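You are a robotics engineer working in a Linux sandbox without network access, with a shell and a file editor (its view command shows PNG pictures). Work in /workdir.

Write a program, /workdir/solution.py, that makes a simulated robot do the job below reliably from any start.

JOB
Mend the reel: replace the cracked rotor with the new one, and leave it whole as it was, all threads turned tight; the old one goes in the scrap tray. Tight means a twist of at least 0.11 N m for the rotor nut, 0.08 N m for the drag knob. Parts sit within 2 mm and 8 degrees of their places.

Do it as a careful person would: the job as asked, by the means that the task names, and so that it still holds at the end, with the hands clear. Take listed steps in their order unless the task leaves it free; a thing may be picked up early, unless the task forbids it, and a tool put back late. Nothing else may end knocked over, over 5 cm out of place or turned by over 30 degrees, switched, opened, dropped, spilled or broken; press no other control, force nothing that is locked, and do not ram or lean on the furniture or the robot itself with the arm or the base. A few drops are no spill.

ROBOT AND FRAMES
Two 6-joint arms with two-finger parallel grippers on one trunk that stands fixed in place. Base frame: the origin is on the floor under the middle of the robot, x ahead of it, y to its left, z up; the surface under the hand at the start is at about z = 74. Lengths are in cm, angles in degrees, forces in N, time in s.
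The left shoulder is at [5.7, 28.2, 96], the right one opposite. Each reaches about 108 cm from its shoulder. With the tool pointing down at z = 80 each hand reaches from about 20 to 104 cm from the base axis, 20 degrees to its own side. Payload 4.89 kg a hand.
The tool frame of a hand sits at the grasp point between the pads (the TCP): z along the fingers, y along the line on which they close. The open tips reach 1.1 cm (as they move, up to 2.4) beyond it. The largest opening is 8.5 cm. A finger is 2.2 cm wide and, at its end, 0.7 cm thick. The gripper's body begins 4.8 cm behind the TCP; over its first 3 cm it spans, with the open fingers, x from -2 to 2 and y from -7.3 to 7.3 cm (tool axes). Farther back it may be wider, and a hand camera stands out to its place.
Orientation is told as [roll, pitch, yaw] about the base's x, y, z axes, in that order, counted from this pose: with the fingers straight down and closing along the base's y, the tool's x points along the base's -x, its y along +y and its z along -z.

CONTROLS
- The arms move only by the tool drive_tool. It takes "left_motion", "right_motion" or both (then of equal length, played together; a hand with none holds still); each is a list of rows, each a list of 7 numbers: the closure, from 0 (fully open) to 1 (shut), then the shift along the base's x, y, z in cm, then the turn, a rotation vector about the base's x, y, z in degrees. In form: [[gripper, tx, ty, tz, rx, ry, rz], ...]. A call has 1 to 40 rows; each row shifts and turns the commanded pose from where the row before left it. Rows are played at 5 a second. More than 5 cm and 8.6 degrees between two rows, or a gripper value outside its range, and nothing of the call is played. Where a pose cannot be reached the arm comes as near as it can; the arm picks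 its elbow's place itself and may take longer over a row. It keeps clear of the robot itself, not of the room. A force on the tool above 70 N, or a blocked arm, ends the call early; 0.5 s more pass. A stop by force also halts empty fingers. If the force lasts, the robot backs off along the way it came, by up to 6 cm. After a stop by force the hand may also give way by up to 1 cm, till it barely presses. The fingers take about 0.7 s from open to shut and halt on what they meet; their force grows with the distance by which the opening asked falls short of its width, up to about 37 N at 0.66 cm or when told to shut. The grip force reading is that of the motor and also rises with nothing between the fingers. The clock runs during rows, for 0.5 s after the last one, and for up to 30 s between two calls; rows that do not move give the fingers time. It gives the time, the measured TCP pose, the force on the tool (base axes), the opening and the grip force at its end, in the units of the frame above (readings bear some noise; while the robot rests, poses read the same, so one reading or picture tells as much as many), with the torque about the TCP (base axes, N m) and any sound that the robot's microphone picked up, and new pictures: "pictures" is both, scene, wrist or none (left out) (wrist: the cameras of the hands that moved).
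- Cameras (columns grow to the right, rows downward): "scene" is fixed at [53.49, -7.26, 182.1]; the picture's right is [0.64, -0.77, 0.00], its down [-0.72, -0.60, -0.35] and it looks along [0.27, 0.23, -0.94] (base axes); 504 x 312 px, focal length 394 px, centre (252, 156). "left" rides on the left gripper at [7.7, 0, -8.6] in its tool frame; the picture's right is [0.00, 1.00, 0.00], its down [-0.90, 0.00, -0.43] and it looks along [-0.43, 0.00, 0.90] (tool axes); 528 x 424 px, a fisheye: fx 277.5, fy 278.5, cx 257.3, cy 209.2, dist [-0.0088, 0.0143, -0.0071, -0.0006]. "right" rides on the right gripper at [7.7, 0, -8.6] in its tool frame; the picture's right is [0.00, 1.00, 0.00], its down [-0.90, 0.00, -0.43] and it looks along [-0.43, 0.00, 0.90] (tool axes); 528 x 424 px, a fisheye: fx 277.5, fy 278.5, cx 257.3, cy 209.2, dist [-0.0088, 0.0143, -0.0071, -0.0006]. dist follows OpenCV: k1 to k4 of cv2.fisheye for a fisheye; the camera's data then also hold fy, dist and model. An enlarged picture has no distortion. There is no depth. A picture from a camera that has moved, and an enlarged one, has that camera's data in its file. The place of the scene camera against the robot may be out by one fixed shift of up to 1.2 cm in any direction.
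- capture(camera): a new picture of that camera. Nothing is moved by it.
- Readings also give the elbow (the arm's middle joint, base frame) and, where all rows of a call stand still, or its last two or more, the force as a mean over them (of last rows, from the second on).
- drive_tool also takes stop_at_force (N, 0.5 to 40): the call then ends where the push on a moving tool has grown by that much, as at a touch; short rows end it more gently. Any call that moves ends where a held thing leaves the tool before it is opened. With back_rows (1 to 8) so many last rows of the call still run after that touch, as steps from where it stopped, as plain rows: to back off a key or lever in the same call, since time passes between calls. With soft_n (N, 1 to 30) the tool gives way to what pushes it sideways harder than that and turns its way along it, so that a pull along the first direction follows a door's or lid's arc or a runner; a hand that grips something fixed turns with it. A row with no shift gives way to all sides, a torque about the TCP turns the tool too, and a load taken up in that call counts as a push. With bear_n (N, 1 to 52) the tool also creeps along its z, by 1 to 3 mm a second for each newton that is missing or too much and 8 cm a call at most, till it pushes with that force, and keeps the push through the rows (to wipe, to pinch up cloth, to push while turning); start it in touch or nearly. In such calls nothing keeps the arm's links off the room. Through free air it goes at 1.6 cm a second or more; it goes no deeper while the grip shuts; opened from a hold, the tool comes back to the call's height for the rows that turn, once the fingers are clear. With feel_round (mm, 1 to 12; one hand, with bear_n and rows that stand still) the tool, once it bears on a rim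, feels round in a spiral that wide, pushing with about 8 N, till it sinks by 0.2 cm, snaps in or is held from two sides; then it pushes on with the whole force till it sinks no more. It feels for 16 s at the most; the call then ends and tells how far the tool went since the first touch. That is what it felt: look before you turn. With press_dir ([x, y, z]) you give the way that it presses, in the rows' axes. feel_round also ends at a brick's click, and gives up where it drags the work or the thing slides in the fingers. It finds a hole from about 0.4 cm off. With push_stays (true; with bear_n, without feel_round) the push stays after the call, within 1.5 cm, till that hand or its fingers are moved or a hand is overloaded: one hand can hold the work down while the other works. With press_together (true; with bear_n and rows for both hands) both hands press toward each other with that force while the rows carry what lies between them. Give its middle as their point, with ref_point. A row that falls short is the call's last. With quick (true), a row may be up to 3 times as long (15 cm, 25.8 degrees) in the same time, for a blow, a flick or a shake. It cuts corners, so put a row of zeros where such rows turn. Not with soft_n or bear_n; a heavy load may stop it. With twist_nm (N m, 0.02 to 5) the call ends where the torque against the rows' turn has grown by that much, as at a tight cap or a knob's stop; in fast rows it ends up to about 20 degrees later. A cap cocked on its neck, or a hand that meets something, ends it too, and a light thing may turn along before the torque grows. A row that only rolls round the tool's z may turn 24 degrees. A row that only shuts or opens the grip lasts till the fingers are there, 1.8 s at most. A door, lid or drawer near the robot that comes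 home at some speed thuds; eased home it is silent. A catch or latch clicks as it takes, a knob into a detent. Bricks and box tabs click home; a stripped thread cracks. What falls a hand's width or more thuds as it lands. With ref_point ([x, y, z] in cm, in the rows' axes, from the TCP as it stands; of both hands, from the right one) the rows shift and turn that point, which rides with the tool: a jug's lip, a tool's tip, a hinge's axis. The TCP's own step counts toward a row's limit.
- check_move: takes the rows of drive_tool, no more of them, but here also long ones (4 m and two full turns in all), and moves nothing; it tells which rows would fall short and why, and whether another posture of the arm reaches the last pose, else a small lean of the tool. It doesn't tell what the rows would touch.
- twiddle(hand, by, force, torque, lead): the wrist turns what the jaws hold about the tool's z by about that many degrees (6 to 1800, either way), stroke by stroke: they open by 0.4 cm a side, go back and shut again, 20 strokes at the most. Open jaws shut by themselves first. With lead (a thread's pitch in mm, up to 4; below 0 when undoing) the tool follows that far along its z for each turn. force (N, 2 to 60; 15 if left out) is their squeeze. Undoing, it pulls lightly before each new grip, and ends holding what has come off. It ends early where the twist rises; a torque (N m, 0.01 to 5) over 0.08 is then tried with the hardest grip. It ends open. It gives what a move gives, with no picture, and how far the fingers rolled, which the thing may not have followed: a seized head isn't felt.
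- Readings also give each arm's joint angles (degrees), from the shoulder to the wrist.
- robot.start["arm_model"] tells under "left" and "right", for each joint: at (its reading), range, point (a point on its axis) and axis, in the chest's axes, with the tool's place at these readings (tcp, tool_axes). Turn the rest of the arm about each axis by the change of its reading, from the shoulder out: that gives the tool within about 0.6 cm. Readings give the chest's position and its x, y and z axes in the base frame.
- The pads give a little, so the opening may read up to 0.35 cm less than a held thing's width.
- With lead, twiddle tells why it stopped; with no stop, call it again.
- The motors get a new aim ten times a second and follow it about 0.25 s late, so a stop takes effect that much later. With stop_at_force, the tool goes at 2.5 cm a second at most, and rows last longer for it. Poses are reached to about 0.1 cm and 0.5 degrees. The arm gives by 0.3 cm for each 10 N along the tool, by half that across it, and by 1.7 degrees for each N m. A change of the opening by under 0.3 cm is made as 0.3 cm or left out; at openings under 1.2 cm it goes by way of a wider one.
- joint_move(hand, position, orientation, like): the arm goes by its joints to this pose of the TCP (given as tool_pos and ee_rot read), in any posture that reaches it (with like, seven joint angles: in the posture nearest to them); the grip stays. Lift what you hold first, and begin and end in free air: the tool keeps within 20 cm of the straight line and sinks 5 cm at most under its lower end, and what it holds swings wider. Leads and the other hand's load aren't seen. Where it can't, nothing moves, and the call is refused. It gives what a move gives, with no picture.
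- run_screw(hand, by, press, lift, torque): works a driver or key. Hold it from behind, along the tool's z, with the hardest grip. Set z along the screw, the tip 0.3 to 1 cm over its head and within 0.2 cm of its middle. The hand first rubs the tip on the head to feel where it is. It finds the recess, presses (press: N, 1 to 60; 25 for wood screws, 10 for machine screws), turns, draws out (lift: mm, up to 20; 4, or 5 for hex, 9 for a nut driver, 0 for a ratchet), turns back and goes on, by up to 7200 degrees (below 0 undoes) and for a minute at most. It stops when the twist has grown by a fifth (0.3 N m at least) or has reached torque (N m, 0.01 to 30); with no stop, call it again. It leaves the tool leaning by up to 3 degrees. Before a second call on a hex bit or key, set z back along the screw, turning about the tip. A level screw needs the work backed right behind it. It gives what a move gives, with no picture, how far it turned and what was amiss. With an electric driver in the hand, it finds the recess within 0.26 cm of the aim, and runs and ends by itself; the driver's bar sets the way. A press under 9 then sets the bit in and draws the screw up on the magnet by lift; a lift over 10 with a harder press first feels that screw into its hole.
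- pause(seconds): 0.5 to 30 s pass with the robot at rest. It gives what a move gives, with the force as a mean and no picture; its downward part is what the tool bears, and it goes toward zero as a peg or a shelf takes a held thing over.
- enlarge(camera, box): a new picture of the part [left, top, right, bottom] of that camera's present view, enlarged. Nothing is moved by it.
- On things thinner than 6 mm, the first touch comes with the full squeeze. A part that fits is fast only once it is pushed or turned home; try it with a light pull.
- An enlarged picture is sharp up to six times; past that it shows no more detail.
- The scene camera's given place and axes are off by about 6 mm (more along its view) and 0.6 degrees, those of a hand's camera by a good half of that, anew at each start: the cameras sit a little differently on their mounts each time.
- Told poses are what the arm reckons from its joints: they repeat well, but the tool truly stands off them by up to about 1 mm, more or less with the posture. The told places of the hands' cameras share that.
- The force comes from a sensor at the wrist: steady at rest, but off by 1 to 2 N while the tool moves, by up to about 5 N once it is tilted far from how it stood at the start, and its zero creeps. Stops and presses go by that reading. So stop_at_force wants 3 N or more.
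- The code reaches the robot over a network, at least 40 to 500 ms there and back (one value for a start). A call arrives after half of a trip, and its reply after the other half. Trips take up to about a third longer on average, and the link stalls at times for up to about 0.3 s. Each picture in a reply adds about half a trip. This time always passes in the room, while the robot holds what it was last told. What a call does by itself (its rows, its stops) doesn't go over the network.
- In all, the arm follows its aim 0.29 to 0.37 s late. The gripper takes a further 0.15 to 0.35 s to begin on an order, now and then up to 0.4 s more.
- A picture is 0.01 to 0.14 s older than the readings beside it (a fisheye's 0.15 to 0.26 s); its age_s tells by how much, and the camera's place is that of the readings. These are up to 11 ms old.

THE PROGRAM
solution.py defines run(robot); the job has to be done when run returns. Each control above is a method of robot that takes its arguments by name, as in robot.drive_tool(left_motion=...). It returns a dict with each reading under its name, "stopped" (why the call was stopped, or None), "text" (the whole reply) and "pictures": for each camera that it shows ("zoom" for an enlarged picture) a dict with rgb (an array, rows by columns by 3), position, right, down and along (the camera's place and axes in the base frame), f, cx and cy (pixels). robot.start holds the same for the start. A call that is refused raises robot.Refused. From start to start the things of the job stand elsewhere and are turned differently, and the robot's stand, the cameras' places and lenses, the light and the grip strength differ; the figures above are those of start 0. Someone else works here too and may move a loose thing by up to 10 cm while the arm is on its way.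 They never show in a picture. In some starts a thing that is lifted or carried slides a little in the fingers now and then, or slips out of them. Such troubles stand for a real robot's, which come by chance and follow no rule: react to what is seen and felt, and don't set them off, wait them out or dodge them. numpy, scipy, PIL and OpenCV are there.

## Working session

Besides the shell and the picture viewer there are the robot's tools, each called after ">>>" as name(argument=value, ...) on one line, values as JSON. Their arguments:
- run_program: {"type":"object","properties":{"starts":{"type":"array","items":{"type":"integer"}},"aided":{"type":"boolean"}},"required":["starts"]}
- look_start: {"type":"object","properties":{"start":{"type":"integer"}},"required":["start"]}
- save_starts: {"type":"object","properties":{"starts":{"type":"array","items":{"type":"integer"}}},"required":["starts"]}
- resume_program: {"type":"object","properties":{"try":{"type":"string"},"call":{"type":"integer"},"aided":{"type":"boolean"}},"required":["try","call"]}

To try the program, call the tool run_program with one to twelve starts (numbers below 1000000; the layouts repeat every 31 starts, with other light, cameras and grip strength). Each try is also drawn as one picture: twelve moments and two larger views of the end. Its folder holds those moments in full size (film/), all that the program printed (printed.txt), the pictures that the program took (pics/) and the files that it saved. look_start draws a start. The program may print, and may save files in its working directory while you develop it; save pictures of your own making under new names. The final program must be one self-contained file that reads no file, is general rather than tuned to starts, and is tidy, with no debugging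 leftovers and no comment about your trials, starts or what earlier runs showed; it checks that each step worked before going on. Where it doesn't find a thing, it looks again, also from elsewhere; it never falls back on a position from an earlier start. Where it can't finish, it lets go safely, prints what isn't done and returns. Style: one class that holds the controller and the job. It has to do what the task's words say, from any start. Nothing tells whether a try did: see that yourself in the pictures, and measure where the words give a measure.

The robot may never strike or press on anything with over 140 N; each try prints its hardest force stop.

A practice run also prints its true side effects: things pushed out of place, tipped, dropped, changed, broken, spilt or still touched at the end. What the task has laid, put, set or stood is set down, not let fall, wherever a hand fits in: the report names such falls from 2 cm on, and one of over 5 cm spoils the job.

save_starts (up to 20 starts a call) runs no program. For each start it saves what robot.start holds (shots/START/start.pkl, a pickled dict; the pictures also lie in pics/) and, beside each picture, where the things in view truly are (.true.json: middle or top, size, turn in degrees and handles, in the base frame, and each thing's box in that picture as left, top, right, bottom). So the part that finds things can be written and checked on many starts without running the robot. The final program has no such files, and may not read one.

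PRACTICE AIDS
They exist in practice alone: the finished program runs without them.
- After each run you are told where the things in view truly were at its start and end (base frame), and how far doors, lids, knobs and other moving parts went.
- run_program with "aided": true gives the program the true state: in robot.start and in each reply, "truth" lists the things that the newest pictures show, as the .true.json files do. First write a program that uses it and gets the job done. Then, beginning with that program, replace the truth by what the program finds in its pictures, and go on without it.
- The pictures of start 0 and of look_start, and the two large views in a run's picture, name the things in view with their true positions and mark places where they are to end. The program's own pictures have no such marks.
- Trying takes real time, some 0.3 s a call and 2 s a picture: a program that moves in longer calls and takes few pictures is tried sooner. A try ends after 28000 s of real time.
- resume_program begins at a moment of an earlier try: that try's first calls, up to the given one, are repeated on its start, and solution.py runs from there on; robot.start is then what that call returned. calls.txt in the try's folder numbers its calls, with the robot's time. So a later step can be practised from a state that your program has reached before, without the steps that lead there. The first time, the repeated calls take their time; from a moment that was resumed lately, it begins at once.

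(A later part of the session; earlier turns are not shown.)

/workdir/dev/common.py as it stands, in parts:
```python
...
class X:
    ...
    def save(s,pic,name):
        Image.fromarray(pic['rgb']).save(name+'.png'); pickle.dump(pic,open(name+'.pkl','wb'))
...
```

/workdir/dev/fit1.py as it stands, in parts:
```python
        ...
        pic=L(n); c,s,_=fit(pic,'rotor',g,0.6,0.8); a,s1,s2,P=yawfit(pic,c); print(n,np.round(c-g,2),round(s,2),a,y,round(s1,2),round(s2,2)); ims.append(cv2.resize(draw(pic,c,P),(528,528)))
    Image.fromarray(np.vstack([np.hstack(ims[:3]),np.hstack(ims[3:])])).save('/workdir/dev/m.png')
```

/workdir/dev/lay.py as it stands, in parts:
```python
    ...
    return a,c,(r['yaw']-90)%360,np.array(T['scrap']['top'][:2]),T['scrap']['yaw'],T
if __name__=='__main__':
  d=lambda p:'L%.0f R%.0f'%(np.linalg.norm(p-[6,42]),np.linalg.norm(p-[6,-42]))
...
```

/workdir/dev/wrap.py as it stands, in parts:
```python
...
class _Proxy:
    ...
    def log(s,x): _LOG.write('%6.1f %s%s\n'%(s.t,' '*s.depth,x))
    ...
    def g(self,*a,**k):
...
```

```bash
cd /workdir; grep -v -E "enlarge|capture" runs/011_start1/log.txt | cut -c1-215 | awk '$1>120' | sed -e 's/the force on the tool changed.*/FORCE/' -e 's/TRUE/T/g' | head -330 | grep -v -E "grasp_yaw|sight_held" | awk 'NR<=250' | cut -c1-190
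```

```text
 120.2   #51 l n22  p[70.43, -0.22, 91.42] e[-0.07, 0.03, 0.31] r[0.0, 0.0, -0.5] F[0.1, 0.4, 0.0] Mz0.0 w3.76 g35.0 
 120.2   > set_down (drag knob,[70.5, -0.25],74.03) 
 121.3    #52 l n2  p[70.48, -0.22, 83.79] e[-0.02, 0.03, 0.31] r[0.0, 0.0, -0.4] F[-0.2, -0.1, 0.0] Mz0.01 w3.76 g34.7 
 125.2    #53 l n16 {'stop_at_force': 4.0} p[70.53, -0.22, 76.76] e[0.03, 0.03, 1.08] r[0.0, -0.1, -0.4] F[0.3, -0.1, 1.3] Mz0.01 w3.76 g34.4 stopped in row 16 (left hand): FORCE
 126.5    #54 l n1  p[70.52, -0.22, 76.76] e[-0.01, 0.0, 0.0] r[0.0, -0.1, -0.4] F[0.2, -0.2, 0.4] Mz0.01 w5.04 g0.1 
 128.3    #55 l n5  p[70.52, -0.22, 94.09] e[-0.01, 0.0, 0.07] r[0.0, -0.1, -0.4] F[0.7, 0.1, -0.4] Mz-0.01 w5.04 g0.0 
 128.3   < set_down   -> True 
 128.3  < lay_aside   -> True 
 128.3 < transfer   -> None 
 128.3 > transfer (spool,g) 
 128.3  > take (spool) 
 130.4   #56 l n7  p[81.97, 15.04, 98.08] e[-0.05, 0.08, 0.05] r[-0.2, 0.1, 0.1] F[0.1, 0.2, 0.5] Mz-0.01 w8.53 g0.1 
 132.2   #58 l n3  p[81.98, 15.03, 95.89] e[-0.04, 0.07, 0.06] r[-0.1, 0.1, 0.1] F[0.6, 0.1, 0.5] Mz0.02 w7.03 g0.1 
 133.3   #59 l n2  p[82.02, 14.92, 95.57] e[-0.05, 0.02, 0.04] r[-0.1, 0.0, 0.0] F[0.2, -0.2, 0.5] Mz0.01 w7.03 g0.1 
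 135.5   #60 l n7 {'stop_at_force': 4.0} p[82.03, 14.91, 92.3] e[-0.04, 0.01, 0.07] r[-0.2, 0.0, 0.1] F[0.0, 0.2, 0.7] Mz0.0 w7.03 g0.0 
 137.7   #61 l n2  p[82.03, 14.9, 92.31] e[-0.04, 0.0, 0.08] r[-0.2, 0.0, 0.1] F[0.0, -0.2, 0.6] Mz0.0 w5.44 g34.9 
 137.7   < fit (pic,spool,[82.02, 14.96, 86.13],0.60)  -> ([82.07, 14.87, 86.13],0.53)   T spool [82.0, 15.0] z86.1 hd180.0 tilt1 cpu0.1
 137.7   < fit (pic,spool,[82.07, 14.87, 86.13],0.60) {depth=1.20} -> ([82.06, 14.88, 86.13],0.51)   T spool [82.0, 15.0] z86.1 hd180.0 tilt1 cpu0.1
 142.2   #64 l n17 {'stop_at_force': 10} p[82.03, 14.92, 100.42] e[-0.04, 0.02, 0.09] r[-0.2, 0.0, 0.0] F[0.0, 0.0, -1.1] Mz-0.02 w5.44 g34.7 
 142.2  < take   -> True {offset=[-0.04, -0.0, 6.18],sight=[-0.03, 0.01, 6.18],turn=-0.10}
 142.2  > lay_aside (spool) 
 142.2   < free_spot (spool,{'left'})  -> [70.75, 32.5]  cpu0.0
 145.0   #65 l n10  p[70.66, 32.54, 92.13] e[-0.09, 0.04, 0.15] r[-0.1, 0.0, 0.1] F[0.2, 0.2, -0.7] Mz0.0 w5.44 g34.4 
 145.0   > set_down (spool,[70.75, 32.5],74.03) 
 146.1    #66 l n2  p[70.7, 32.5, 87.28] e[-0.05, 0.0, 0.07] r[-0.1, 0.0, 0.0] F[0.2, 0.5, -0.6] Mz0.01 w5.44 g35.1 
 150.0    #67 l n16 {'stop_at_force': 4.0} p[70.75, 32.51, 80.15] e[0.0, 0.01, 0.74] r[-0.1, 0.0, 0.1] F[-0.4, 0.2, 0.8] Mz0.01 w5.44 g34.7 stopped in row 16 (left hand): FORCE
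 151.3    #68 l n1  p[70.75, 32.51, 80.15] e[0.0, 0.0, 0.0] r[-0.2, 0.1, 0.1] F[-0.1, 0.0, 0.3] Mz0.01 w7.08 g0.1 
 152.9    #69 l n4  p[70.74, 32.53, 92.63] e[-0.01, 0.02, 0.06] r[-0.2, 0.0, 0.1] F[0.1, -0.1, -0.4] Mz-0.01 w7.08 g0.1 
 152.9   < set_down   -> True 
 152.9  < lay_aside   -> True 
 152.9 < transfer   -> None 
 155.2 #70 l n8  p[82.01, 14.93, 98.05] e[-0.01, -0.03, 0.02] r[0.1, 0.1, 0.1] F[0.1, 0.3, 0.3] Mz0.0 w8.53 g0.1 
 155.2 < bail_heading ([82.02, 14.96, 83.23])  -> -181.00   T rotor [78.83, 46.99] z74.0 hd69.0 tilt0  T cracked rotor [82.0, 15.0] z83.2 hd180.0 tilt0 cpu0.1
 155.2 > transfer (spool spacer,g) 
 155.2  > take (spool spacer) 
 156.5   #72 l n2  p[82.0, 14.96, 98.05] e[-0.02, -0.0, 0.02] r[0.0, 0.1, 0.1] F[0.4, 0.7, 0.2] Mz0.0 w8.53 g0.0 
 158.9   #74 l n4  p[81.98, 14.97, 93.9] e[-0.04, 0.01, -0.05] r[0.0, 0.1, 0.1] F[0.0, -0.3, 0.1] Mz0.02 w2.96 g0.1 
 160.0   #75 l n2  p[81.98, 14.95, 93.72] e[-0.09, -0.01, 0.07] r[0.0, 0.1, 0.1] F[0.1, 0.1, 0.7] Mz0.02 w2.96 g0.1 
 161.6   #76 l n4 {'stop_at_force': 4.0} p[82.01, 14.96, 92.11] e[-0.06, 0.0, 0.01] r[0.0, 0.1, 0.1] F[0.3, 0.0, 0.3] Mz0.0 w2.96 g0.0 
 163.3   #77 l n2  p[82.01, 14.96, 92.11] e[-0.06, 0.0, 0.01] r[0.0, 0.1, 0.1] F[0.4, 0.1, 0.1] Mz0.01 w1.6 g34.8 
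 163.3   < fit (pic,spool spacer,[82.02, 14.96, 89.48],0.60)  -> ([81.43, 14.96, 89.48],0.14)   T spool spacer [82.0, 15.0] z89.4 hd180.0 tilt0 cpu0.1
 163.3   < fit (pic,spool spacer,[82.02, 14.96, 89.48],0.60) {depth=1.20} -> ([80.48, 14.85, 90.52],0.21)   T spool spacer [82.0, 15.0] z89.4 hd180.0 tilt0 cpu0.2
 166.9   #80 l n12 {'stop_at_force': 10} p[81.99, 14.95, 98.01] e[-0.08, -0.01, -0.02] r[0.0, 0.0, 0.1] F[0.0, 0.1, -0.4] Mz-0.02 w1.6 g34.8 
 166.9  < take   -> True {offset=[-0.02, 0.0, 2.63],sight=None,turn=-0.10}
 166.9  > lay_aside (spool spacer) 
 166.9   < free_spot (spool spacer,{'left'})  -> [61.25, 15.0]  cpu0.0
 169.7   #81 l n10  p[61.2, 15.01, 88.97] e[-0.05, 0.01, 0.0] r[0.0, 0.0, 0.1] F[0.4, 0.1, 0.5] Mz-0.01 w1.6 g35.0 
 169.7   > set_down (spool spacer,[61.25, 15.0],74.03) 
 170.8    #82 l n2  p[61.21, 15.03, 83.61] e[-0.04, 0.03, -0.05] r[0.0, 0.0, 0.1] F[0.0, 0.1, 0.0] Mz0.01 w1.6 g34.9 
 174.7    #83 l n16 {'stop_at_force': 4.0} p[61.26, 15.01, 76.65] e[0.01, 0.01, 0.79] r[0.0, 0.0, 0.1] F[0.1, -0.2, 0.9] Mz0.02 w1.6 g35.0 stopped in row 16 (left hand): FORCE
 176.0    #84 l n1  p[61.25, 15.02, 76.65] e[-0.01, 0.01, 0.0] r[0.0, 0.1, 0.1] F[0.0, -0.1, 0.6] Mz0.02 w3.0 g0.0 
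 177.7    #85 l n5  p[61.21, 14.99, 92.67] e[-0.05, -0.02, 0.04] r[0.0, 0.0, 0.1] F[0.1, -0.1, 0.0] Mz0.0 w3.0 g0.1 
 177.7   < set_down   -> True 
 177.7  < lay_aside   -> True 
 177.7 < transfer   -> None 
 177.7 > transfer (click wheel,g) 
 177.7  > take (click wheel) 
 180.0   #86 l n8  p[82.01, 14.91, 98.01] e[-0.01, -0.05, -0.02] r[0.0, 0.0, 0.1] F[-0.1, -0.1, -0.3] Mz0.0 w8.53 g0.1 
 182.6   #88 l n4  p[82.01, 14.88, 93.0] e[-0.01, -0.08, 0.07] r[0.0, 0.0, 0.1] F[-0.1, -0.1, 0.2] Mz0.01 w3.57 g0.0 
 183.8   #89 l n2  p[81.97, 14.99, 92.68] e[-0.07, -0.06, 0.05] r[0.0, 0.0, 0.1] F[-0.4, -0.2, 0.3] Mz0.0 w3.57 g0.0 
 185.3   #90 l n4 {'stop_at_force': 4.0} p[82.03, 15.01, 91.04] e[-0.01, -0.04, -0.01] r[0.0, 0.0, 0.1] F[0.0, 0.3, 0.3] Mz0.01 w3.57 g0.2 
 187.0   #91 l n2  p[82.02, 15.0, 91.06] e[-0.02, -0.05, 0.01] r[0.0, 0.0, 0.1] F[-0.1, -0.3, 0.4] Mz0.01 w2.29 g34.8 
 187.0   < fit (pic,click wheel,[82.02, 14.96, 88.53],0.60)  -> ([81.43, 15.19, 88.53],0.18)   T click wheel [82.0, 15.0] z88.6 hd180.0 tilt0 cpu0.1
 187.0   < fit (pic,click wheel,[82.02, 14.96, 88.53],0.60) {depth=1.20} -> ([80.23, 15.35, 90.37],0.18)   T click wheel [82.0, 15.0] z88.6 hd180.0 tilt0 cpu0.1
 190.9   #94 l n14 {'stop_at_force': 10} p[81.99, 14.99, 98.08] e[-0.05, -0.06, 0.05] r[0.0, -0.1, 0.1] F[0.4, 0.3, -0.4] Mz-0.01 w2.29 g34.6 
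 190.9  < take   -> True {offset=[-0.0, -0.04, 2.53],sight=None,turn=-0.10}
 190.9  > lay_aside (click wheel) 
 190.9   < free_spot (click wheel,{'left'})  -> [67.5, -9.5]  cpu0.0
 194.3   #95 l n13  p[67.5, -9.49, 84.55] e[0.0, 0.01, 0.0] r[0.0, 0.0, 0.1] F[-0.1, -0.3, 0.4] Mz0.0 w2.29 g34.6 
 194.3   > set_down (click wheel,[67.5, -9.5],74.03) 
 195.2    #96 l n1  p[67.51, -9.48, 83.61] e[0.01, 0.02, 0.05] r[0.0, 0.0, 0.1] F[-0.2, 0.1, 0.2] Mz-0.01 w2.29 g35.1 
 199.2    #97 l n16 {'stop_at_force': 4.0} p[67.52, -9.49, 76.45] e[0.02, 0.01, 0.69] r[0.0, -0.1, 0.1] F[0.2, -0.2, 1.4] Mz0.02 w2.29 g34.8 stopped in row 16 (left hand): FORCE
 200.5    #98 l n1  p[67.52, -9.48, 76.45] e[0.0, 0.01, 0.0] r[0.0, -0.1, 0.1] F[-0.1, 0.2, 0.6] Mz0.01 w3.49 g0.0 
 202.2    #99 l n5  p[67.51, -9.52, 90.04] e[-0.01, -0.03, 0.01] r[0.0, -0.1, 0.1] F[-0.1, -0.4, -0.1] Mz-0.04 w3.49 g0.0 
 202.2   < set_down   -> True 
 202.2  < lay_aside   -> True 
 202.2 < transfer   -> None 
 202.2 > transfer (rotor nut,g) 
 202.2  > take (rotor nut) 
 204.9   #100 l n10  p[81.97, 14.93, 98.11] e[-0.05, -0.03, 0.08] r[0.0, -0.1, 0.1] F[-0.2, -0.3, 0.4] Mz-0.02 w8.53 g0.1 
 207.4   #102 l n5  p[81.97, 14.95, 91.7] e[-0.05, -0.01, 0.02] r[-0.1, 0.3, 0.1] F[0.1, 0.1, 0.3] Mz0.01 w3.4 g0.1 
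 208.5   #103 l n2  p[81.98, 14.93, 91.41] e[-0.1, -0.05, 0.03] r[-0.1, 0.3, 0.1] F[0.3, -0.1, 0.4] Mz0.0 w3.4 g0.1 
 210.0   #104 l n4 {'stop_at_force': 4.0} p[82.09, 14.94, 89.78] e[0.01, -0.04, 0.0] r[-0.1, 0.3, 0.1] F[0.0, -0.2, 0.9] Mz0.01 w3.4 g0.1 
 211.6   #105 l n2  p[82.09, 14.95, 89.79] e[0.01, -0.03, 0.01] r[0.0, 0.3, 0.1] F[0.0, 0.5, 1.0] Mz0.0 w2.48 g34.3 
 211.6   < fit (pic,rotor nut,[82.02, 14.96, 87.23],0.60)  -> ([82.43, 15.57, 87.23],0.15)   T rotor nut [82.0, 15.0] z87.2 hd180.0 tilt0 cpu0.1
 211.6   < fit (pic,rotor nut,[82.02, 14.96, 87.23],0.60) {depth=1.20} -> ([82.12, 14.95, 87.23],0.37)   T rotor nut [82.0, 15.0] z87.2 hd180.0 tilt0 cpu0.1
 211.6   > unscrew (rotor nut) 
 216.3    #108 l n11  p[81.98, 14.96, 89.81] e[-0.04, -0.0, 0.03] r[0.1, 0.2, -175.5] F[0.1, 0.0, 0.3] Mz0.0 w2.48 g34.9 
 220.7    #109 l n18  p[81.99, 14.97, 89.91] e[-0.03, 0.01, -0.21] r[0.0, 0.0, 154.7] F[-1.6, -0.5, -8.2] Mz0.0 w2.39 g35.2 
 226.6    #110 l n18  p[82.01, 14.95, 89.94] e[-0.01, -0.01, 0.07] r[0.0, 0.1, -174.9] F[0.1, -0.2, 0.6] Mz-0.02 w2.39 g34.8 
 230.9    #111 l n18  p[81.99, 14.96, 90.03] e[-0.03, -0.0, -0.18] r[0.0, 0.1, 154.9] F[-0.9, -0.5, -6.0] Mz-0.01 w2.39 g34.5 
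 236.4    #112 l n18  p[82.0, 14.96, 90.09] e[-0.02, -0.0, 0.13] r[0.0, 0.1, -175.1] F[-0.3, 0.1, 0.6] Mz-0.03 w2.39 g34.2 
 240.7    #113 l n18  p[82.0, 14.97, 90.15] e[-0.02, 0.01, -0.16] r[0.0, 0.1, 155.2] F[-0.6, 0.1, -8.2] Mz-0.01 w2.39 g35.0 
 246.3    #114 l n18  p[82.01, 14.96, 90.22] e[-0.01, -0.0, 0.16] r[0.0, 0.1, -175.4] F[0.1, -0.5, 0.2] Mz-0.03 w2.39 g35.3 
 250.6    #115 l n18  p[82.01, 14.96, 90.36] e[-0.01, -0.0, -0.04] r[0.0, 0.1, 154.6] F[-0.4, -0.3, -8.4] Mz0.01 w2.39 g34.8 
 256.1    #116 l n18  p[81.99, 14.95, 90.41] e[-0.03, -0.01, 0.26] r[0.0, 0.1, -174.7] F[-0.1, -0.1, 0.4] Mz-0.01 w2.39 g35.4 
 260.4    #117 l n18  p[82.02, 14.96, 90.5] e[-0.0, -0.0, 0.01] r[0.0, 0.1, 155.2] F[-0.1, -0.3, -8.2] Mz-0.03 w2.39 g35.3 
 265.9    #118 l n18  p[81.98, 14.94, 90.5] e[-0.04, -0.02, 0.26] r[-0.1, 0.1, -175.1] F[0.0, 0.3, 0.3] Mz-0.03 w2.39 g35.1 
 270.2    #119 l n18  p[81.98, 14.98, 90.56] e[-0.04, 0.02, -0.02] r[-0.1, 0.0, 155.0] F[-0.8, -0.6, -8.6] Mz-0.01 w2.39 g34.5 
 276.0    #120 l n18  p[82.0, 14.95, 90.68] e[-0.02, -0.01, 0.35] r[0.0, 0.2, -175.2] F[0.0, 0.2, -0.3] Mz-0.03 w2.39 g34.7 
 280.3    #121 l n18  p[82.0, 14.94, 91.02] e[-0.02, -0.02, 0.35] r[0.1, 0.0, 154.7] F[-0.1, -0.1, -0.5] Mz-0.01 w2.39 g34.9 
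 281.4    #122 l n2 {'stop_at_force': 8} p[81.98, 14.95, 91.99] e[-0.04, -0.01, 0.37] r[0.1, 0.0, 154.7] F[0.1, -0.4, -0.3] Mz-0.01 w2.39 g34.5 
 281.4   < unscrew   -> True 
 284.7   #123 l n13 {'stop_at_force': 10} p[82.0, 14.96, 98.37] e[-0.02, -0.0, 0.34] r[0.1, 0.0, 154.7] F[0.2, 0.0, -0.1] Mz-0.01 w2.39 g34.8 
 284.7  < take   -> True {offset=[0.05, 0.01, 2.56],sight=[-0.04, 0.0, 2.56],turn=-0.10}
 284.7  > lay_aside (rotor nut) 
 284.7   < free_spot (rotor nut,{'left'})  -> [81.25, 34.0]  cpu0.1
 289.5   #124 l n22  p[81.17, 33.68, 92.16] e[-0.08, -0.32, 0.92] r[0.1, 0.5, 3.2] F[-0.1, 0.3, 0.2] Mz0.01 w0.0 g25.7 heard: thud | stopped in row 21 (left hand): the held thing left the to
 289.5  < lay_aside   -> False 
 289.5  > recover (rotor nut) 
 291.0   #125 l n1  p[81.17, 33.69, 92.15] e[0.0, 0.01, -0.01] r[0.1, 0.5, 3.2] F[-0.2, 0.2, 0.0] Mz0.02 w3.4 g0.0 
 291.9   #126 l n1  p[81.16, 33.68, 94.22] e[-0.01, 0.0, -0.01] r[0.1, 0.5, 3.2] F[-0.1, 0.0, -0.1] Mz-0.01 w3.4 g0.1 
 291.9   > find (rotor nut) 
 293.9    #127 l n3  p[81.14, 33.67, 96.04] e[-0.03, -0.01, 0.01] r[0.1, 0.4, 3.2] F[0.2, 0.1, -0.3] Mz-0.03 w8.53 g0.0 
 293.9    > spot (pic,rotor nut,74.03) 
 293.9     < fit (pic,rotor nut,[81.25, 32.25, 74.03],0.60)  -> ([81.29, 32.25, 74.03],0.60)   T rotor nut [81.3, 32.2] z74.0 hd183.0 tilt0 cpu0.1
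 293.9    < spot   -> [81.29, 32.25, 74.03] 
 293.9   < find   -> None 
 293.9  < recover   -> None 
 293.9  > take (rotor nut) 
 293.9   > approach (rotor nut) 
 295.4    #130 l n2  p[81.3, 32.27, 95.4] e[0.01, 0.02, 0.01] r[0.3, -0.1, 0.1] F[0.0, 0.2, 0.0] Mz0.01 w8.53 g0.0 
 295.4    < fit (pic,rotor nut,[81.29, 32.25, 74.03],1.50)  -> ([81.32, 32.25, 74.03],0.63)   T rotor nut [81.3, 32.2] z74.0 hd183.0 tilt0 cpu0.1
 297.6    #133 l n2  p[81.3, 32.28, 95.4] e[-0.02, 0.03, 0.01] r[0.3, -0.1, 0.1] F[0.0, 0.2, 0.0] Mz0.01 w3.4 g0.1 
 304.0    #134 l n28 {'stop_at_force': 4.0} p[81.33, 32.27, 81.65] e[0.01, 0.02, 0.07] r[0.3, -0.1, 0.1] F[-0.1, 0.2, 0.5] Mz0.01 w3.4 g0.0 
 305.3    #135 l n3  p[81.32, 32.27, 81.66] e[-0.0, 0.02, 0.08] r[0.3, -0.1, 0.1] F[-0.2, 0.0, 0.8] Mz0.03 w3.4 g0.1 
 305.3    < fit (pic,rotor nut,[81.32, 32.25, 74.03],0.60)  -> ([81.33, 32.16, 74.03],0.69)   T rotor nut [81.3, 32.2] z74.0 hd183.0 tilt0 cpu0.1
 305.3   < approach   -> True 
 306.6   #137 l n2  p[81.33, 32.18, 78.61] e[-0.0, 0.02, 0.13] r[0.3, -0.1, 0.1] F[0.4, 0.2, 0.6] Mz0.01 w3.4 g0.1 
 307.7   #138 l n2  p[81.35, 32.17, 78.31] e[0.02, 0.03, 0.13] r[0.3, -0.1, 0.1] F[0.1, 0.0, 0.4] Mz0.01 w3.4 g0.0 
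 309.2   #139 l n4 {'stop_at_force': 4.0} p[81.34, 32.18, 76.66] e[0.01, 0.04, 0.08] r[0.3, -0.1, 0.1] F[0.4, 0.0, 0.2] Mz0.02 w3.4 g0.0 
 310.8   #140 l n2  p[81.34, 32.18, 76.66] e[0.01, 0.04, 0.08] r[0.3, -0.1, 0.1] F[0.1, 0.1, 0.4] Mz0.02 w2.48 g34.8 
 310.8   < fit (pic,rotor nut,[81.33, 32.16, 74.03],0.60)  -> ([81.36, 32.18, 74.03],0.67)   T rotor nut [81.3, 32.2] z74.0 hd183.0 tilt0 cpu0.1
 310.8   < fit (pic,rotor nut,[81.36, 32.18, 74.03],0.60) {depth=1.20} -> ([81.34, 32.18, 74.07],0.65)   T rotor nut [81.3, 32.2] z74.0 hd183.0 tilt0 cpu0.1
 312.6   #143 l n3 {'stop_at_force': 10} p[81.33, 32.18, 77.73] e[-0.0, 0.04, 0.07] r[0.3, -0.1, 0.1] F[-0.1, 0.3, -0.3] Mz0.01 w2.48 g34.4 
 312.6  < take   -> True {offset=[-0.02, -0.01, 2.63],sight=[0.0, -0.01, 2.59],turn=-0.10}
 312.6  > lay_aside (rotor nut) 
 312.6   < free_spot (rotor nut,{'left'})  -> [89.0, 33.0]  cpu0.0
 314.1   #144 l n4  p[81.31, 32.18, 93.74] e[-0.02, 0.04, -0.0] r[0.3, -0.1, 0.1] F[0.3, 0.3, -0.1] Mz-0.01 w0.0 g26.4 heard: thud | stopped in row 4 (left hand): the held thing left the too
 314.1  < lay_aside   -> False 
 314.1  > recover (rotor nut) 
 315.6   #145 l n1  p[81.31, 32.18, 93.76] e[0.0, 0.0, 0.02] r[0.3, -0.1, 0.1] F[-0.1, 0.1, 0.2] Mz-0.01 w3.4 g0.1 
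 316.5   #146 l n1  p[81.31, 32.19, 95.46] e[0.0, 0.01, 0.01] r[0.3, -0.2, 0.1] F[-0.2, 0.3, 0.4] Mz0.0 w3.4 g0.1 
 316.5   > find (rotor nut) 
 318.5    #147 l n3  p[81.32, 32.19, 96.05] e[0.01, 0.01, 0.02] r[0.3, -0.1, 0.1] F[0.0, -0.1, 0.3] Mz-0.02 w8.53 g0.0 
 318.5    > spot (pic,rotor nut,74.03) 
 318.5     < fit (pic,rotor nut,[81.25, 32.75, 74.03],0.60)  -> ([81.47, 32.83, 74.03],0.62)   T rotor nut [81.4, 32.7] z74.0 hd227.0 tilt0 cpu0.1
 318.5    < spot   -> [81.47, 32.83, 74.03] 
 318.5   < find   -> None 
 318.5  < recover   -> None 
 318.5  > take (rotor nut) 
 318.5   > approach (rotor nut) 
 320.0    #150 l n2  p[81.5, 32.81, 94.98] e[0.03, -0.02, 0.05] r[0.2, -0.1, 0.1] F[-0.5, -0.3, 0.5] Mz0.01 w8.53 g0.1 
 320.0    < fit (pic,rotor nut,[81.47, 32.83, 74.03],1.50)  -> ([81.49, 32.82, 74.03],0.63)   T rotor nut [81.4, 32.7] z74.0 hd227.0 tilt0 cpu0.1
 322.2    #153 l n2  p[81.5, 32.78, 95.0] e[0.01, -0.04, 0.07] r[0.1, -0.2, 0.1] F[-0.5, 0.1, 0.5] Mz0.01 w3.36 g0.1 
 328.4    #154 l n27 {'stop_at_force': 4.0} p[81.53, 32.76, 81.75] e[0.04, -0.06, 0.17] r[0.1, -0.2, 0.1] F[0.0, -0.2, 0.5] Mz0.01 w3.36 g0.1 
 329.7    #155 l n3  p[81.53, 32.76, 81.76] e[0.04, -0.06, 0.18] r[0.1, -0.2, 0.1] F[-0.4, 0.2, 0.5] Mz0.01 w3.36 g0.0 
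 329.7    < fit (pic,rotor nut,[81.49, 32.82, 74.03],0.60)  -> ([81.52, 32.76, 74.03],0.69)   T rotor nut [81.4, 32.7] z74.0 hd227.0 tilt0 cpu0.1
 329.7   < approach   -> True 
 331.0   #157 l n2  p[81.52, 32.75, 78.62] e[-0.0, -0.01, 0.14] r[0.1, -0.2, 0.1] F[-0.3, -0.1, 0.2] Mz0.02 w3.36 g0.0 
 332.1   #158 l n2  p[81.52, 32.75, 78.31] e[-0.0, -0.02, 0.13] r[0.1, -0.2, 0.1] F[0.1, -0.4, 0.6] Mz0.03 w3.36 g0.0 
 333.6   #159 l n4 {'stop_at_force': 4.0} p[81.51, 32.74, 76.75] e[-0.01, -0.03, 0.17] r[0.1, -0.2, 0.1] F[0.2, -0.1, 0.3] Mz0.01 w3.36 g0.1 
 335.1   #160 l n2  p[81.51, 32.74, 76.75] e[-0.01, -0.03, 0.17] r[0.1, -0.2, 0.1] F[0.0, 0.1, 0.8] Mz0.02 w2.44 g35.1 
 335.1   < fit (pic,rotor nut,[81.52, 32.76, 74.03],0.60)  -> ([81.53, 32.74, 74.03],0.67)   T rotor nut [81.4, 32.8] z74.0 hd227.0 tilt0 cpu0.1
 335.1   < fit (pic,rotor nut,[81.53, 32.74, 74.03],0.60) {depth=1.20} -> ([81.53, 32.73, 74.03],0.66)   T rotor nut [81.4, 32.8] z74.0 hd227.0 tilt0 cpu0.1
 336.9   #163 l n3 {'stop_at_force': 10} p[81.52, 32.76, 77.88] e[-0.0, -0.01, 0.13] r[0.1, -0.2, 0.1] F[-0.5, 0.0, -0.2] Mz-0.01 w2.44 g35.0 
 336.9  < take   -> True {offset=[-0.01, -0.0, 2.72],sight=[-0.01, -0.01, 2.72],turn=-0.10}
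 336.9  > lay_aside (rotor nut) 
 336.9   < free_spot (rotor nut,{'left'})  -> [89.25, 33.5]  cpu0.0
 338.5   #164 l n4  p[81.47, 32.74, 93.04] e[-0.05, -0.03, 0.14] r[0.0, 0.1, 0.1] F[-0.2, -0.1, -0.3] Mz-0.02 w2.44 g34.9 
 340.0   #165 l n4  p[89.24, 33.53, 90.22] e[-0.01, 0.03, 0.12] r[0.0, 0.0, 0.1] F[-0.4, -0.2, 0.1] Mz0.01 w2.44 g34.9 
 340.0   > set_down (rotor nut,[89.25, 33.5],74.03) 
 341.1    #166 l n2  p[89.23, 33.52, 83.91] e[-0.02, 0.02, 0.16] r[0.0, 0.0, 0.1] F[0.0, 0.0, -0.2] Mz0.02 w2.44 g35.0 
 345.1    #167 l n16 {'stop_at_force': 4.0} p[89.28, 33.49, 76.72] e[0.03, -0.01, 0.77] r[0.0, 0.0, 0.1] F[0.3, -0.2, 0.7] Mz0.02 w2.44 g35.1 stopped in row 16 (left hand): FORCE
 346.4    #168 l n1  p[89.27, 33.48, 76.72] e[-0.01, -0.01, 0.0] r[0.0, 0.0, 0.1] F[-0.2, -0.2, 0.2] Mz0.01 w3.44 g0.0 
 348.1    #169 l n5  p[89.24, 33.47, 93.34] e[-0.04, -0.02, 0.03] r[0.0, 0.0, 0.1] F[0.0, 0.0, -0.5] Mz0.0 w3.44 g0.1 
 348.1   < set_down   -> True 
 348.1  < lay_aside   -> True 
 348.1 < transfer   -> None 
 348.1 > transfer (cracked rotor,g) 
 348.1  > take (cracked rotor) 
 350.3   #170 l n7  p[81.99, 14.93, 97.99] e[-0.03, -0.03, -0.04] r[0.0, -0.1, 0.1] F[-0.1, 0.3, 0.2] Mz0.0 w8.53 g0.0 
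 353.1   #172 l n7  p[82.01, 14.95, 92.92] e[-0.01, -0.01, -0.01] r[0.0, -0.2, 88.7] F[0.0, -0.3, 0.2] Mz0.03 w5.4 g0.1 
 354.2   #173 l n2  p[82.01, 14.95, 92.58] e[-0.03, -0.03, -0.05] r[0.0, -0.1, 88.7] F[-0.2, 0.1, 0.5] Mz0.04 w5.4 g0.2 
 356.6   #174 l n8 {'stop_at_force': 4.0} p[81.99, 14.98, 88.76] e[-0.05, 0.0, -0.07] r[0.0, -0.2, 88.7] F[0.1, -0.1, 0.4] Mz0.01 w5.4 g0.0 
 358.7   #175 l n2  p[81.98, 14.98, 88.78] e[-0.06, 0.0, -0.05] r[0.0, -0.2, 88.7] F[0.0, 0.1, 0.6] Mz0.01 w4.2 g34.1 
 358.7   < fit (pic,cracked rotor,[82.02, 14.96, 83.23],0.60)  -> ([82.01, 15.01, 83.23],0.44)   T cracked rotor [82.0, 15.0] z83.2 hd180.0 tilt0 cpu0.1
 358.7   < fit (pic,cracked rotor,[82.01, 15.01, 83.23],0.60) {depth=1.20} -> ([82.01, 14.96, 83.31],0.46)   T cracked rotor [82.0, 15.0] z83.2 hd180.0 tilt0 cpu0.1
 358.7   < bail_heading ([82.01, 15.01, 83.23],-181.00,14)  -> -180.50   T rotor [78.83, 46.99] z74.0 hd69.0 tilt0  T cracked rotor [82.0, 15.0] z83.2 hd180.0 tilt0 cpu0.1
 364.6   #179 l n23 {'stop_at_force': 10} p[82.0, 14.97, 99.82] e[-0.04, -0.01, -0.01] r[0.0, -0.2, 88.7] F[0.0, -0.4, -0.7] Mz-0.01 w4.2 g34.4 
 364.6  < take   -> True {offset=[-0.02, -0.03, 5.55],sight=[0.03, -0.03, 5.47],turn=-269.20}
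 364.6  > lay_aside (cracked rotor,{left=1,right=-1}) 
 364.6   < free_spot (cracked rotor,{left=1,right=-1})  -> [58.75, -0.5]  cpu0.1
 368.0   #180 l n13  p[58.68, -0.52, 87.66] e[-0.07, -0.02, 0.03] r[-0.2, -0.1, -0.2] F[-0.1, 0.2, -0.4] Mz0.01 w4.16 g34.1 
 368.0   > set_down (cracked rotor,[58.75, -0.5],74.03) 
 368.9    #181 l n1  p[58.71, -0.52, 86.56] e[-0.04, -0.02, -0.02] r[-0.2, -0.1, -0.1] F[-0.1, 0.3, -0.1] Mz0.03 w4.16 g33.7 
 372.8    #182 l n16 {'stop_at_force': 4.0} p[58.79, -0.57, 79.59] e[0.04, -0.07, 0.81] r[-0.2, -0.2, -0.1] F[0.3, -0.2, 1.3] Mz0.01 w4.16 g34.3 stopped in row 16 (left hand): FORCE
 374.2    #183 l n1  p[58.73, -0.52, 79.58] e[-0.06, 0.05, -0.01] r[-0.2, -0.2, -0.1] F[-0.1, 0.3, 0.9] Mz0.0 w5.4 g0.0 
 375.7    #184 l n4  p[58.72, -0.5, 90.05] e[-0.07, 0.07, 0.02] r[-0.2, -0.2, -0.1] F[-0.1, 0.2, -0.1] Mz-0.02 w5.4 g0.0 
 375.7   < set_down   -> True 
 375.7  < lay_aside   -> True 
 379.6  #185 l n16  p[47.91, 46.0, 109.99] e[-0.09, 0.0, -0.04] r[0.3, -0.1, -0.1] F[0.0, -0.1, 0.5] Mz-0.01 w5.4 g0.1 
 379.6  > take (cracked rotor) 
 379.6   > approach (cracked rotor) 
 383.5    #186 r n16  p[58.76, -0.5, 90.03] e[-0.07, 0.12, 0.0] r[0.0, 0.1, 0.0] F[-0.1, -0.4, 0.7] Mz-0.01 w8.53 g0.0 
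 383.5    < fit (pic,cracked rotor,[58.83, -0.62, 74.03],1.50)  -> ([58.41, -0.12, 74.03],0.40)   T cracked rotor [58.71, -0.5] z74.0 hd95.0 tilt0 cpu0.1
 383.5    > calibrate (cracked rotor,[58.41, -0.12, 74.03]) 
 385.6     #189 r n5  p[54.37, -4.0, 95.99] e[-0.04, 0.12, -0.04] r[0.0, 0.1, 0.0] F[-0.3, -0.1, 0.3] Mz-0.03 w8.53 g0.1 
 385.6     < fit (pic,cracked rotor,[58.41, -0.12, 74.03],1.50) {depth=0.80} -> ([58.7, -0.13, 73.19],0.61)   T cracked rotor [58.71, -0.5] z74.0 hd95.0 tilt0 cpu0.2
 387.6     #191 r n5  p[54.31, 3.99, 92.03] e[-0.1, 0.11, 0.0] r[0.0, 0.0, 0.0] F[0.4, -0.7, 0.4] Mz-0.02 w8.53 g0.0 
 387.6     < fit (pic,cracked rotor,[58.41, -0.12, 74.03],1.50) {depth=0.80} -> ([58.71, -0.17, 73.23],0.62)   T cracked rotor [58.71, -0.5] z74.0 hd95.0 tilt0 cpu0.3
 389.9     #193 r n5  p[58.37, 0.0, 90.04] e[-0.04, 0.12, 0.01] r[0.0, 0.1, 0.0] F[0.2, -0.2, 0.4] Mz-0.01 w8.53 g0.0 
 389.9     < fit (pic,cracked rotor,[58.41, -0.12, 74.03],1.50) {depth=0.80} -> ([58.75, -0.16, 73.19],0.64)   T cracked rotor [58.71, -0.5] z74.0 hd95.0 tilt0 cpu0.2
 392.8     #195 r n9  p[58.36, 0.02, 90.05] e[-0.05, 0.14, 0.02] r[0.1, -0.1, 119.9] F[0.0, 0.0, 0.2] Mz-0.02 w8.53 g0.0 
 392.8     < fit (pic,cracked rotor,[58.41, -0.12, 74.03],1.50) {depth=0.80} -> ([58.41, -0.69, 73.23],0.63)   T cracked rotor [58.71, -0.5] z74.0 hd95.0 tilt0 cpu0.2
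 396.7     #197 r n14  p[58.36, 0.03, 90.06] e[-0.05, 0.15, 0.03] r[-0.1, -0.2, -120.1] F[0.1, -0.1, 0.2] Mz-0.02 w8.53 g0.1 
 396.7     < fit (pic,cracked rotor,[58.41, -0.12, 74.03],1.50) {depth=0.80} -> ([59.03, -0.68, 73.23],0.65)   T cracked rotor [58.71, -0.5] z74.0 hd95.0 tilt0 cpu0.2
 396.7    < calibrate   -> [58.72, -0.51, 74.03] [0.09, -0.32, -0.71, 0.09, -0.28, 0.01]
 396.7    < bail_heading ([58.72, -0.51, 74.03])  -> 93.00   T rotor [78.83, 46.99] z74.0 hd69.0 tilt0  T cracked rotor [58.71, -0.5] z74.0 hd95.0 tilt0 cpu0.1
 399.3    #200 r n7  p[58.7, -0.4, 90.05] e[-0.02, 0.11, 0.02] r[0.3, 0.1, 2.9] F[0.2, -0.3, -0.1] Mz-0.01 w5.44 g0.0 
 400.8    #201 r n4  p[58.72, -0.4, 84.62] e[-0.0, 0.11, -0.01] r[0.2, 0.1, 2.9] F[0.2, -0.5, 0.2] Mz-0.01 w5.44 g0.2 
 400.8    < fit (pic,cracked rotor,[58.72, -0.51, 74.03],0.60)  -> ([58.74, -0.49, 74.03],0.63)   T cracked rotor [58.71, -0.5] z74.0 hd95.0 tilt0 cpu0.1
 400.8   < approach   -> True 
 401.9   #203 r n1  p[58.73, -0.39, 83.71] e[-0.01, 0.1, -0.02] r[0.2, 0.1, 2.9] F[0.1, 0.0, 0.1] Mz-0.02 w5.44 g0.1 
 403.1   #204 r n2  p[58.75, -0.5, 83.4] e[-0.01, 0.09, -0.03] r[0.3, 0.1, 2.9] F[0.6, -0.1, 0.4] Mz0.0 w5.44 g0.1 
 405.4   #205 r n8 {'stop_at_force': 4.0} p[58.73, -0.51, 79.57] e[-0.03, 0.08, -0.06] r[0.2, 0.1, 2.9] F[0.2, -0.6, 0.8] Mz0.0 w5.44 g0.1 
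 407.8   #206 r n2  p[58.73, -0.51, 79.57] e[-0.03, 0.08, -0.06] r[0.2, 0.1, 2.9] F[0.3, -0.5, 0.6] Mz-0.01 w4.2 g34.2 
 407.8   < fit (pic,cracked rotor,[58.74, -0.49, 74.03],0.60)  -> ([58.75, -0.46, 74.03],0.57)   T cracked rotor [58.71, -0.5] z74.0 hd95.0 tilt0 cpu0.1
 407.8   < fit (pic,cracked rotor,[58.75, -0.46, 74.03],0.60) {depth=1.20} -> ([58.78, -0.46, 73.99],0.56)   T cracked rotor [58.71, -0.5] z74.0 hd95.0 tilt0 cpu0.2
 407.8   < bail_heading ([58.75, -0.46, 74.03],93.00,14)  -> 93.50   T rotor [78.83, 46.99] z74.0 hd69.0 tilt0  T cracked rotor [58.71, -0.5] z74.0 hd95.0 tilt0 cpu0.1
 409.5   #210 r n2 {'stop_at_force': 10} p[58.7, -0.52, 80.49] e[-0.06, 0.07, -0.08] r[0.2, 0.1, 2.9] F[0.0, -0.1, -0.8] Mz-0.03 w4.2 g34.9 
 409.5  < take   -> True {offset=[-0.04, 0.03, 5.54],sight=[-0.06, 0.03, 5.58],turn=90.60}
 409.5  > scrap (cracked rotor) 
 410.6   #211 r n2  p[58.72, -0.51, 87.59] e[-0.04, 0.08, -0.04] r[0.2, 0.1, 2.9] F[0.1, 0.1, -0.5] Mz-0.03 w4.2 g34.7 
 413.3   #212 r n10  p[81.76, -19.93, 87.56] e[-0.0, 0.12, -0.07] r[0.0, 0.1, 0.0] F[-0.3, -0.3, -0.9] Mz-0.02 w4.2 g34.6 
 413.3   < spot_tray (pic)  -> [81.25, -18.75]  cpu0.2
 413.3   > set_down (cracked rotor,[81.26, -20.05],74.43) 
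 414.6    #214 r n1  p[81.23, -19.95, 86.94] e[-0.03, 0.1, -0.03] r[0.0, 0.0, 0.0] F[0.4, -0.2, -0.4] Mz-0.02 w4.2 g34.2 
 418.4    #215 r n16 {'stop_at_force': 4.0} p[81.27, -19.95, 79.96] e[0.01, 0.1, 0.79] r[0.1, 0.0, 0.0] F[-0.1, 0.1, 1.3] Mz-0.03 w4.2 g35.0 stopped in row 16 (right hand): FORCE
 419.8    #216 r n1  p[81.27, -19.95, 79.96] e[0.0, 0.0, 0.0] r[0.0, 0.0, 0.0] F[-0.1, -0.1, 0.4] Mz-0.02 w5.4 g0.0 
 421.3    #217 r n4  p[81.27, -19.88, 90.05] e[0.0, 0.07, 0.02] r[0.0, 0.0, 0.0] F[0.2, -0.3, 0.2] Mz-0.02 w5.4 g0.2 
 421.3   < set_down   -> True 
 421.3   > in_tray (cracked rotor) 
 422.6    #218 r n3  p[81.23, -19.89, 93.03] e[-0.04, 0.06, 0.0] r[0.0, 0.0, 0.0] F[0.2, -0.2, -0.2] Mz-0.02 w8.53 g0.1 
 422.6    < fit (pic,cracked rotor,[81.31, -19.91, 74.43],1.50)  -> ([81.3, -19.92, 74.43],0.68)   T cracked rotor [81.35, -20.0] z74.4 hd92.0 tilt0 cpu0.1
 422.6    < spot_tray (pic)  -> [81.5, -18.75]  cpu0.2
 422.6   < in_tray   -> True 
 422.6  < scrap   -> True 
 422.6 < transfer   -> None 
 422.6 > transfer (new rotor,g) 
```

```bash
cd /workdir; cat > dev/lg.sh <<'E'
#!/bin/bash
# lg.sh run t0 t1 [all]
awk -v a=$2 -v b=$3 '$1>=a && $1<=b' /workdir/runs/$1/log.txt | grep -v -E "enlarge|capture|grasp_yaw|sight_held" | { if [ -z "$4" ]; then grep -E -v "^ *[0-9.]+ +#[0-9]+ [lr] n.* g[0-9.]+ $"; else cat; fi; } | sed -E -e 's/: the force on the tool changed.*/ FORCE/' -e 's/: the held thing left.*/ LEFT/' -e 's/: the torque grew.*/ TWIST/' -e 's/TRUE/T/g' -e "s/\{'stop_at_force': ([0-9.]+)\}/sf\1/" -e 's/ cpu[0-9.]+//' -e 's/, /,/g' -e 's/ +/ /g' -e 's/stopped in row/stop/' -e 's/\((left|right) hand\)//' -e 's/\(pic,/(/' | cut -c1-${W:-170}
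E
chmod +x dev/lg.sh; dev/lg.sh 011_start1 423 500 | head -60
cat > dev/pv.py <<'E'
# pv.py run out cols n1 n2 ...
import sys,pickle,cv2,numpy as np
from PIL import Image
def load(run):
    P=pickle.load(open(f'/workdir/runs/{run}/pics.pkl','rb'))
    for p in P.values(): p['rgb']=cv2.imdecode(p['rgb'],1)
    return P
def sheet(ims,cols,out='/workdir/dev/m.png',size=400):
    ims=[cv2.resize(i,(size,int(size*i.shape[0]/i.shape[1])),interpolation=cv2.INTER_AREA) for i in ims]
    M=np.zeros((size*((len(ims)+cols-1)//cols),size*cols,3),np.uint8)
    for k,i in enumerate(ims): M[k//cols*size:k//cols*size+i.shape[0],k%cols*size:k%cols*size+size]=i
    Image.fromarray(M).save(out)
if __name__=='__main__':
    ims=[]; C={}
    for a in sys.argv[2:]:
        run,ns=a.split(':'); P=C.setdefault(run,load(run))
        for n in ns.split(','):
            im=(255*(P[int(n)]['rgb']/255.)**.75).astype(np.uint8); cv2.putText(im,n,(5,25),0,.9,(0,255,255),2); ims.append(im)
    sheet(ims,int(sys.argv[1]))
E
grep -E "pic[0-9]+" runs/011_start1/log.txt | awk '($1>163&&$1<164)||($1>186&&$1<188)||($1>211&&$1<212)||$1>423' | head -24 | awk '{printf "%s:%s ",$1,$NF}'
```

```text
 426.8 > take (new rotor) 
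 426.8 > approach (new rotor) 
 429.9 < fit (new rotor,[79.18,47.41,74.0],1.50) -> ([78.84,47.01,74.0],0.57) T rotor [78.83,46.99] z74.0 hd69.0 tilt0
 429.9 < bail_heading ([78.84,47.01,74.0]) -> 68.00 T rotor [78.83,46.99] z74.0 hd69.0 tilt0 T cracked rotor [81.35,-20.0] z74.4 hd92.0 tilt0
 433.1 < fit (new rotor,[78.84,47.01,74.0],0.60) -> ([78.87,46.97,74.0],0.62) T rotor [78.83,46.99] z74.0 hd69.0 tilt0
 433.1 < approach -> True 
 439.8 < fit (new rotor,[78.87,46.97,74.0],0.60) -> ([78.89,46.95,74.0],0.60) T rotor [78.83,46.99] z74.0 hd69.0 tilt0
 439.8 < fit (new rotor,[78.89,46.95,74.0],0.60) {depth=1.20} -> ([78.82,46.99,74.12],0.65) T rotor [78.83,46.99] z74.0 hd69.0 tilt0
 439.8 < bail_heading ([78.89,46.95,74.0],68.00,14) -> 68.50 T rotor [78.83,46.99] z74.0 hd69.0 tilt0 T cracked rotor [81.35,-20.0] z74.4 hd92.0 tilt0
 441.5 < take -> True {offset=[-0.04,-0.05,5.51],sight=[0.04,-0.04,5.39],turn=90.60}
 441.5 > mount (new rotor) 
 447.5 > has_slid (new rotor) 
 447.5 < fit (new rotor,[81.86,14.96,94.21],0.60) {depth=1.20} -> ([81.85,14.87,94.33],0.64) T rotor [81.8,14.88] z94.2 hd179.0 tilt0
 447.5 < has_slid -> False 
 447.5 > slide_on (new rotor) 
 455.1 #243 l n23 sf5 p[82.03,14.94,88.68] e[-0.15,-0.02,0.44] r[0.4,0.1,88.1] F[-0.1,0.1,1.4] Mz-0.01 w4.2 g34.1 stop 23  FORCE
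 455.1 < slide_on -> True 
 458.0 > seated (new rotor) 
 458.0 > find_on_shaft (new rotor) 
 461.3 < fit (new rotor,[82.02,14.96,88.23],0.00) {depth=5.40,way=[0.0,0.0,1.0]} -> ([82.02,14.96,83.37],0.33) T rotor [82.0,14.88] z83.2 hd179.0 tilt0
 461.3 < find_on_shaft -> False 
 461.3 < seated -> False 
 461.3 < mount -> False 
 461.3 > recover (new rotor) 
 463.7 > find_on_shaft (new rotor) 
 465.2 < fit (new rotor,[82.02,14.96,88.23],0.00) {depth=5.40,way=[0.0,0.0,1.0]} -> ([82.02,14.96,83.33],0.39) T rotor [82.0,14.88] z83.2 hd179.0 tilt0
 465.2 < find_on_shaft -> True 
 465.2 < recover -> None 
 465.2 > take (new rotor) 
 475.0 < fit (new rotor,[82.02,14.96,83.33],0.60) -> ([82.05,14.86,83.33],0.47) T rotor [82.0,14.88] z83.2 hd179.0 tilt0
 475.0 < fit (new rotor,[82.05,14.86,83.33],0.60) {depth=1.20} -> ([82.05,14.92,83.25],0.48) T rotor [82.0,14.88] z83.2 hd179.0 tilt0
 475.0 < bail_heading ([82.05,14.86,83.33],178.70,14) -> 178.20 T rotor [82.0,14.88] z83.2 hd179.0 tilt0 T cracked rotor [81.35,-20.0] z74.4 hd92.0 tilt0
 480.7 < take -> True {offset=[0.11,-0.01,5.56],sight=[0.06,0.0,5.64],turn=89.20}
 480.7 > mount (new rotor) 
 482.7 > has_slid (new rotor) 
 482.7 < fit (new rotor,[82.08,14.75,94.32],0.60) {depth=1.20} -> ([82.08,14.84,94.24],0.69) T rotor [82.1,14.8] z94.2 hd180.0 tilt0
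 482.7 < has_slid -> False 
 482.7 > slide_on (new rotor) 
 490.5 #267 l n23 sf5 p[82.03,15.09,88.91] e[0.04,-0.08,0.62] r[-0.1,-0.1,90.0] F[-0.1,-0.3,0.8] Mz0.02 w4.2 g35.1 stop 23  FORCE
 490.5 < slide_on -> True 
 493.3 > seated (new rotor) 
 493.3 > find_on_shaft (new rotor) 
 496.8 < fit (new rotor,[82.02,14.96,88.23],0.00) {depth=5.40,way=[0.0,0.0,1.0]} -> ([82.02,14.96,83.27],0.24) T rotor [82.0,15.0] z83.2 hd180.0 tilt0
 496.8 < find_on_shaft -> False 
 496.8 < seated -> False 
 496.8 < mount -> False 
 496.8 > recover (new rotor) 
 499.2 > find_on_shaft (new rotor) 
163.3:pic21 163.3:pic22 187.0:pic24 187.0:pic25 211.6:pic27 211.6:pic28 429.9:pic62 429.9:pic63 429.9:pic64 433.1:pic65 439.8:pic66 439.8:pic67 439.8:pic68 447.5:pic69 461.3:pic70 465.2:pic71 466.6:pic72 475.0:pic73 475.0:pic74 475.0:pic75 482.7:pic76 496.8:pic77 501.0:pic78 502.5:pic79 
```

```bash
cd /workdir; python3 dev/pv.py 4 011_start1:21,24,27,70,77,73,20,72 011_start3:16,17,25,33
```

```text
(no output)
```

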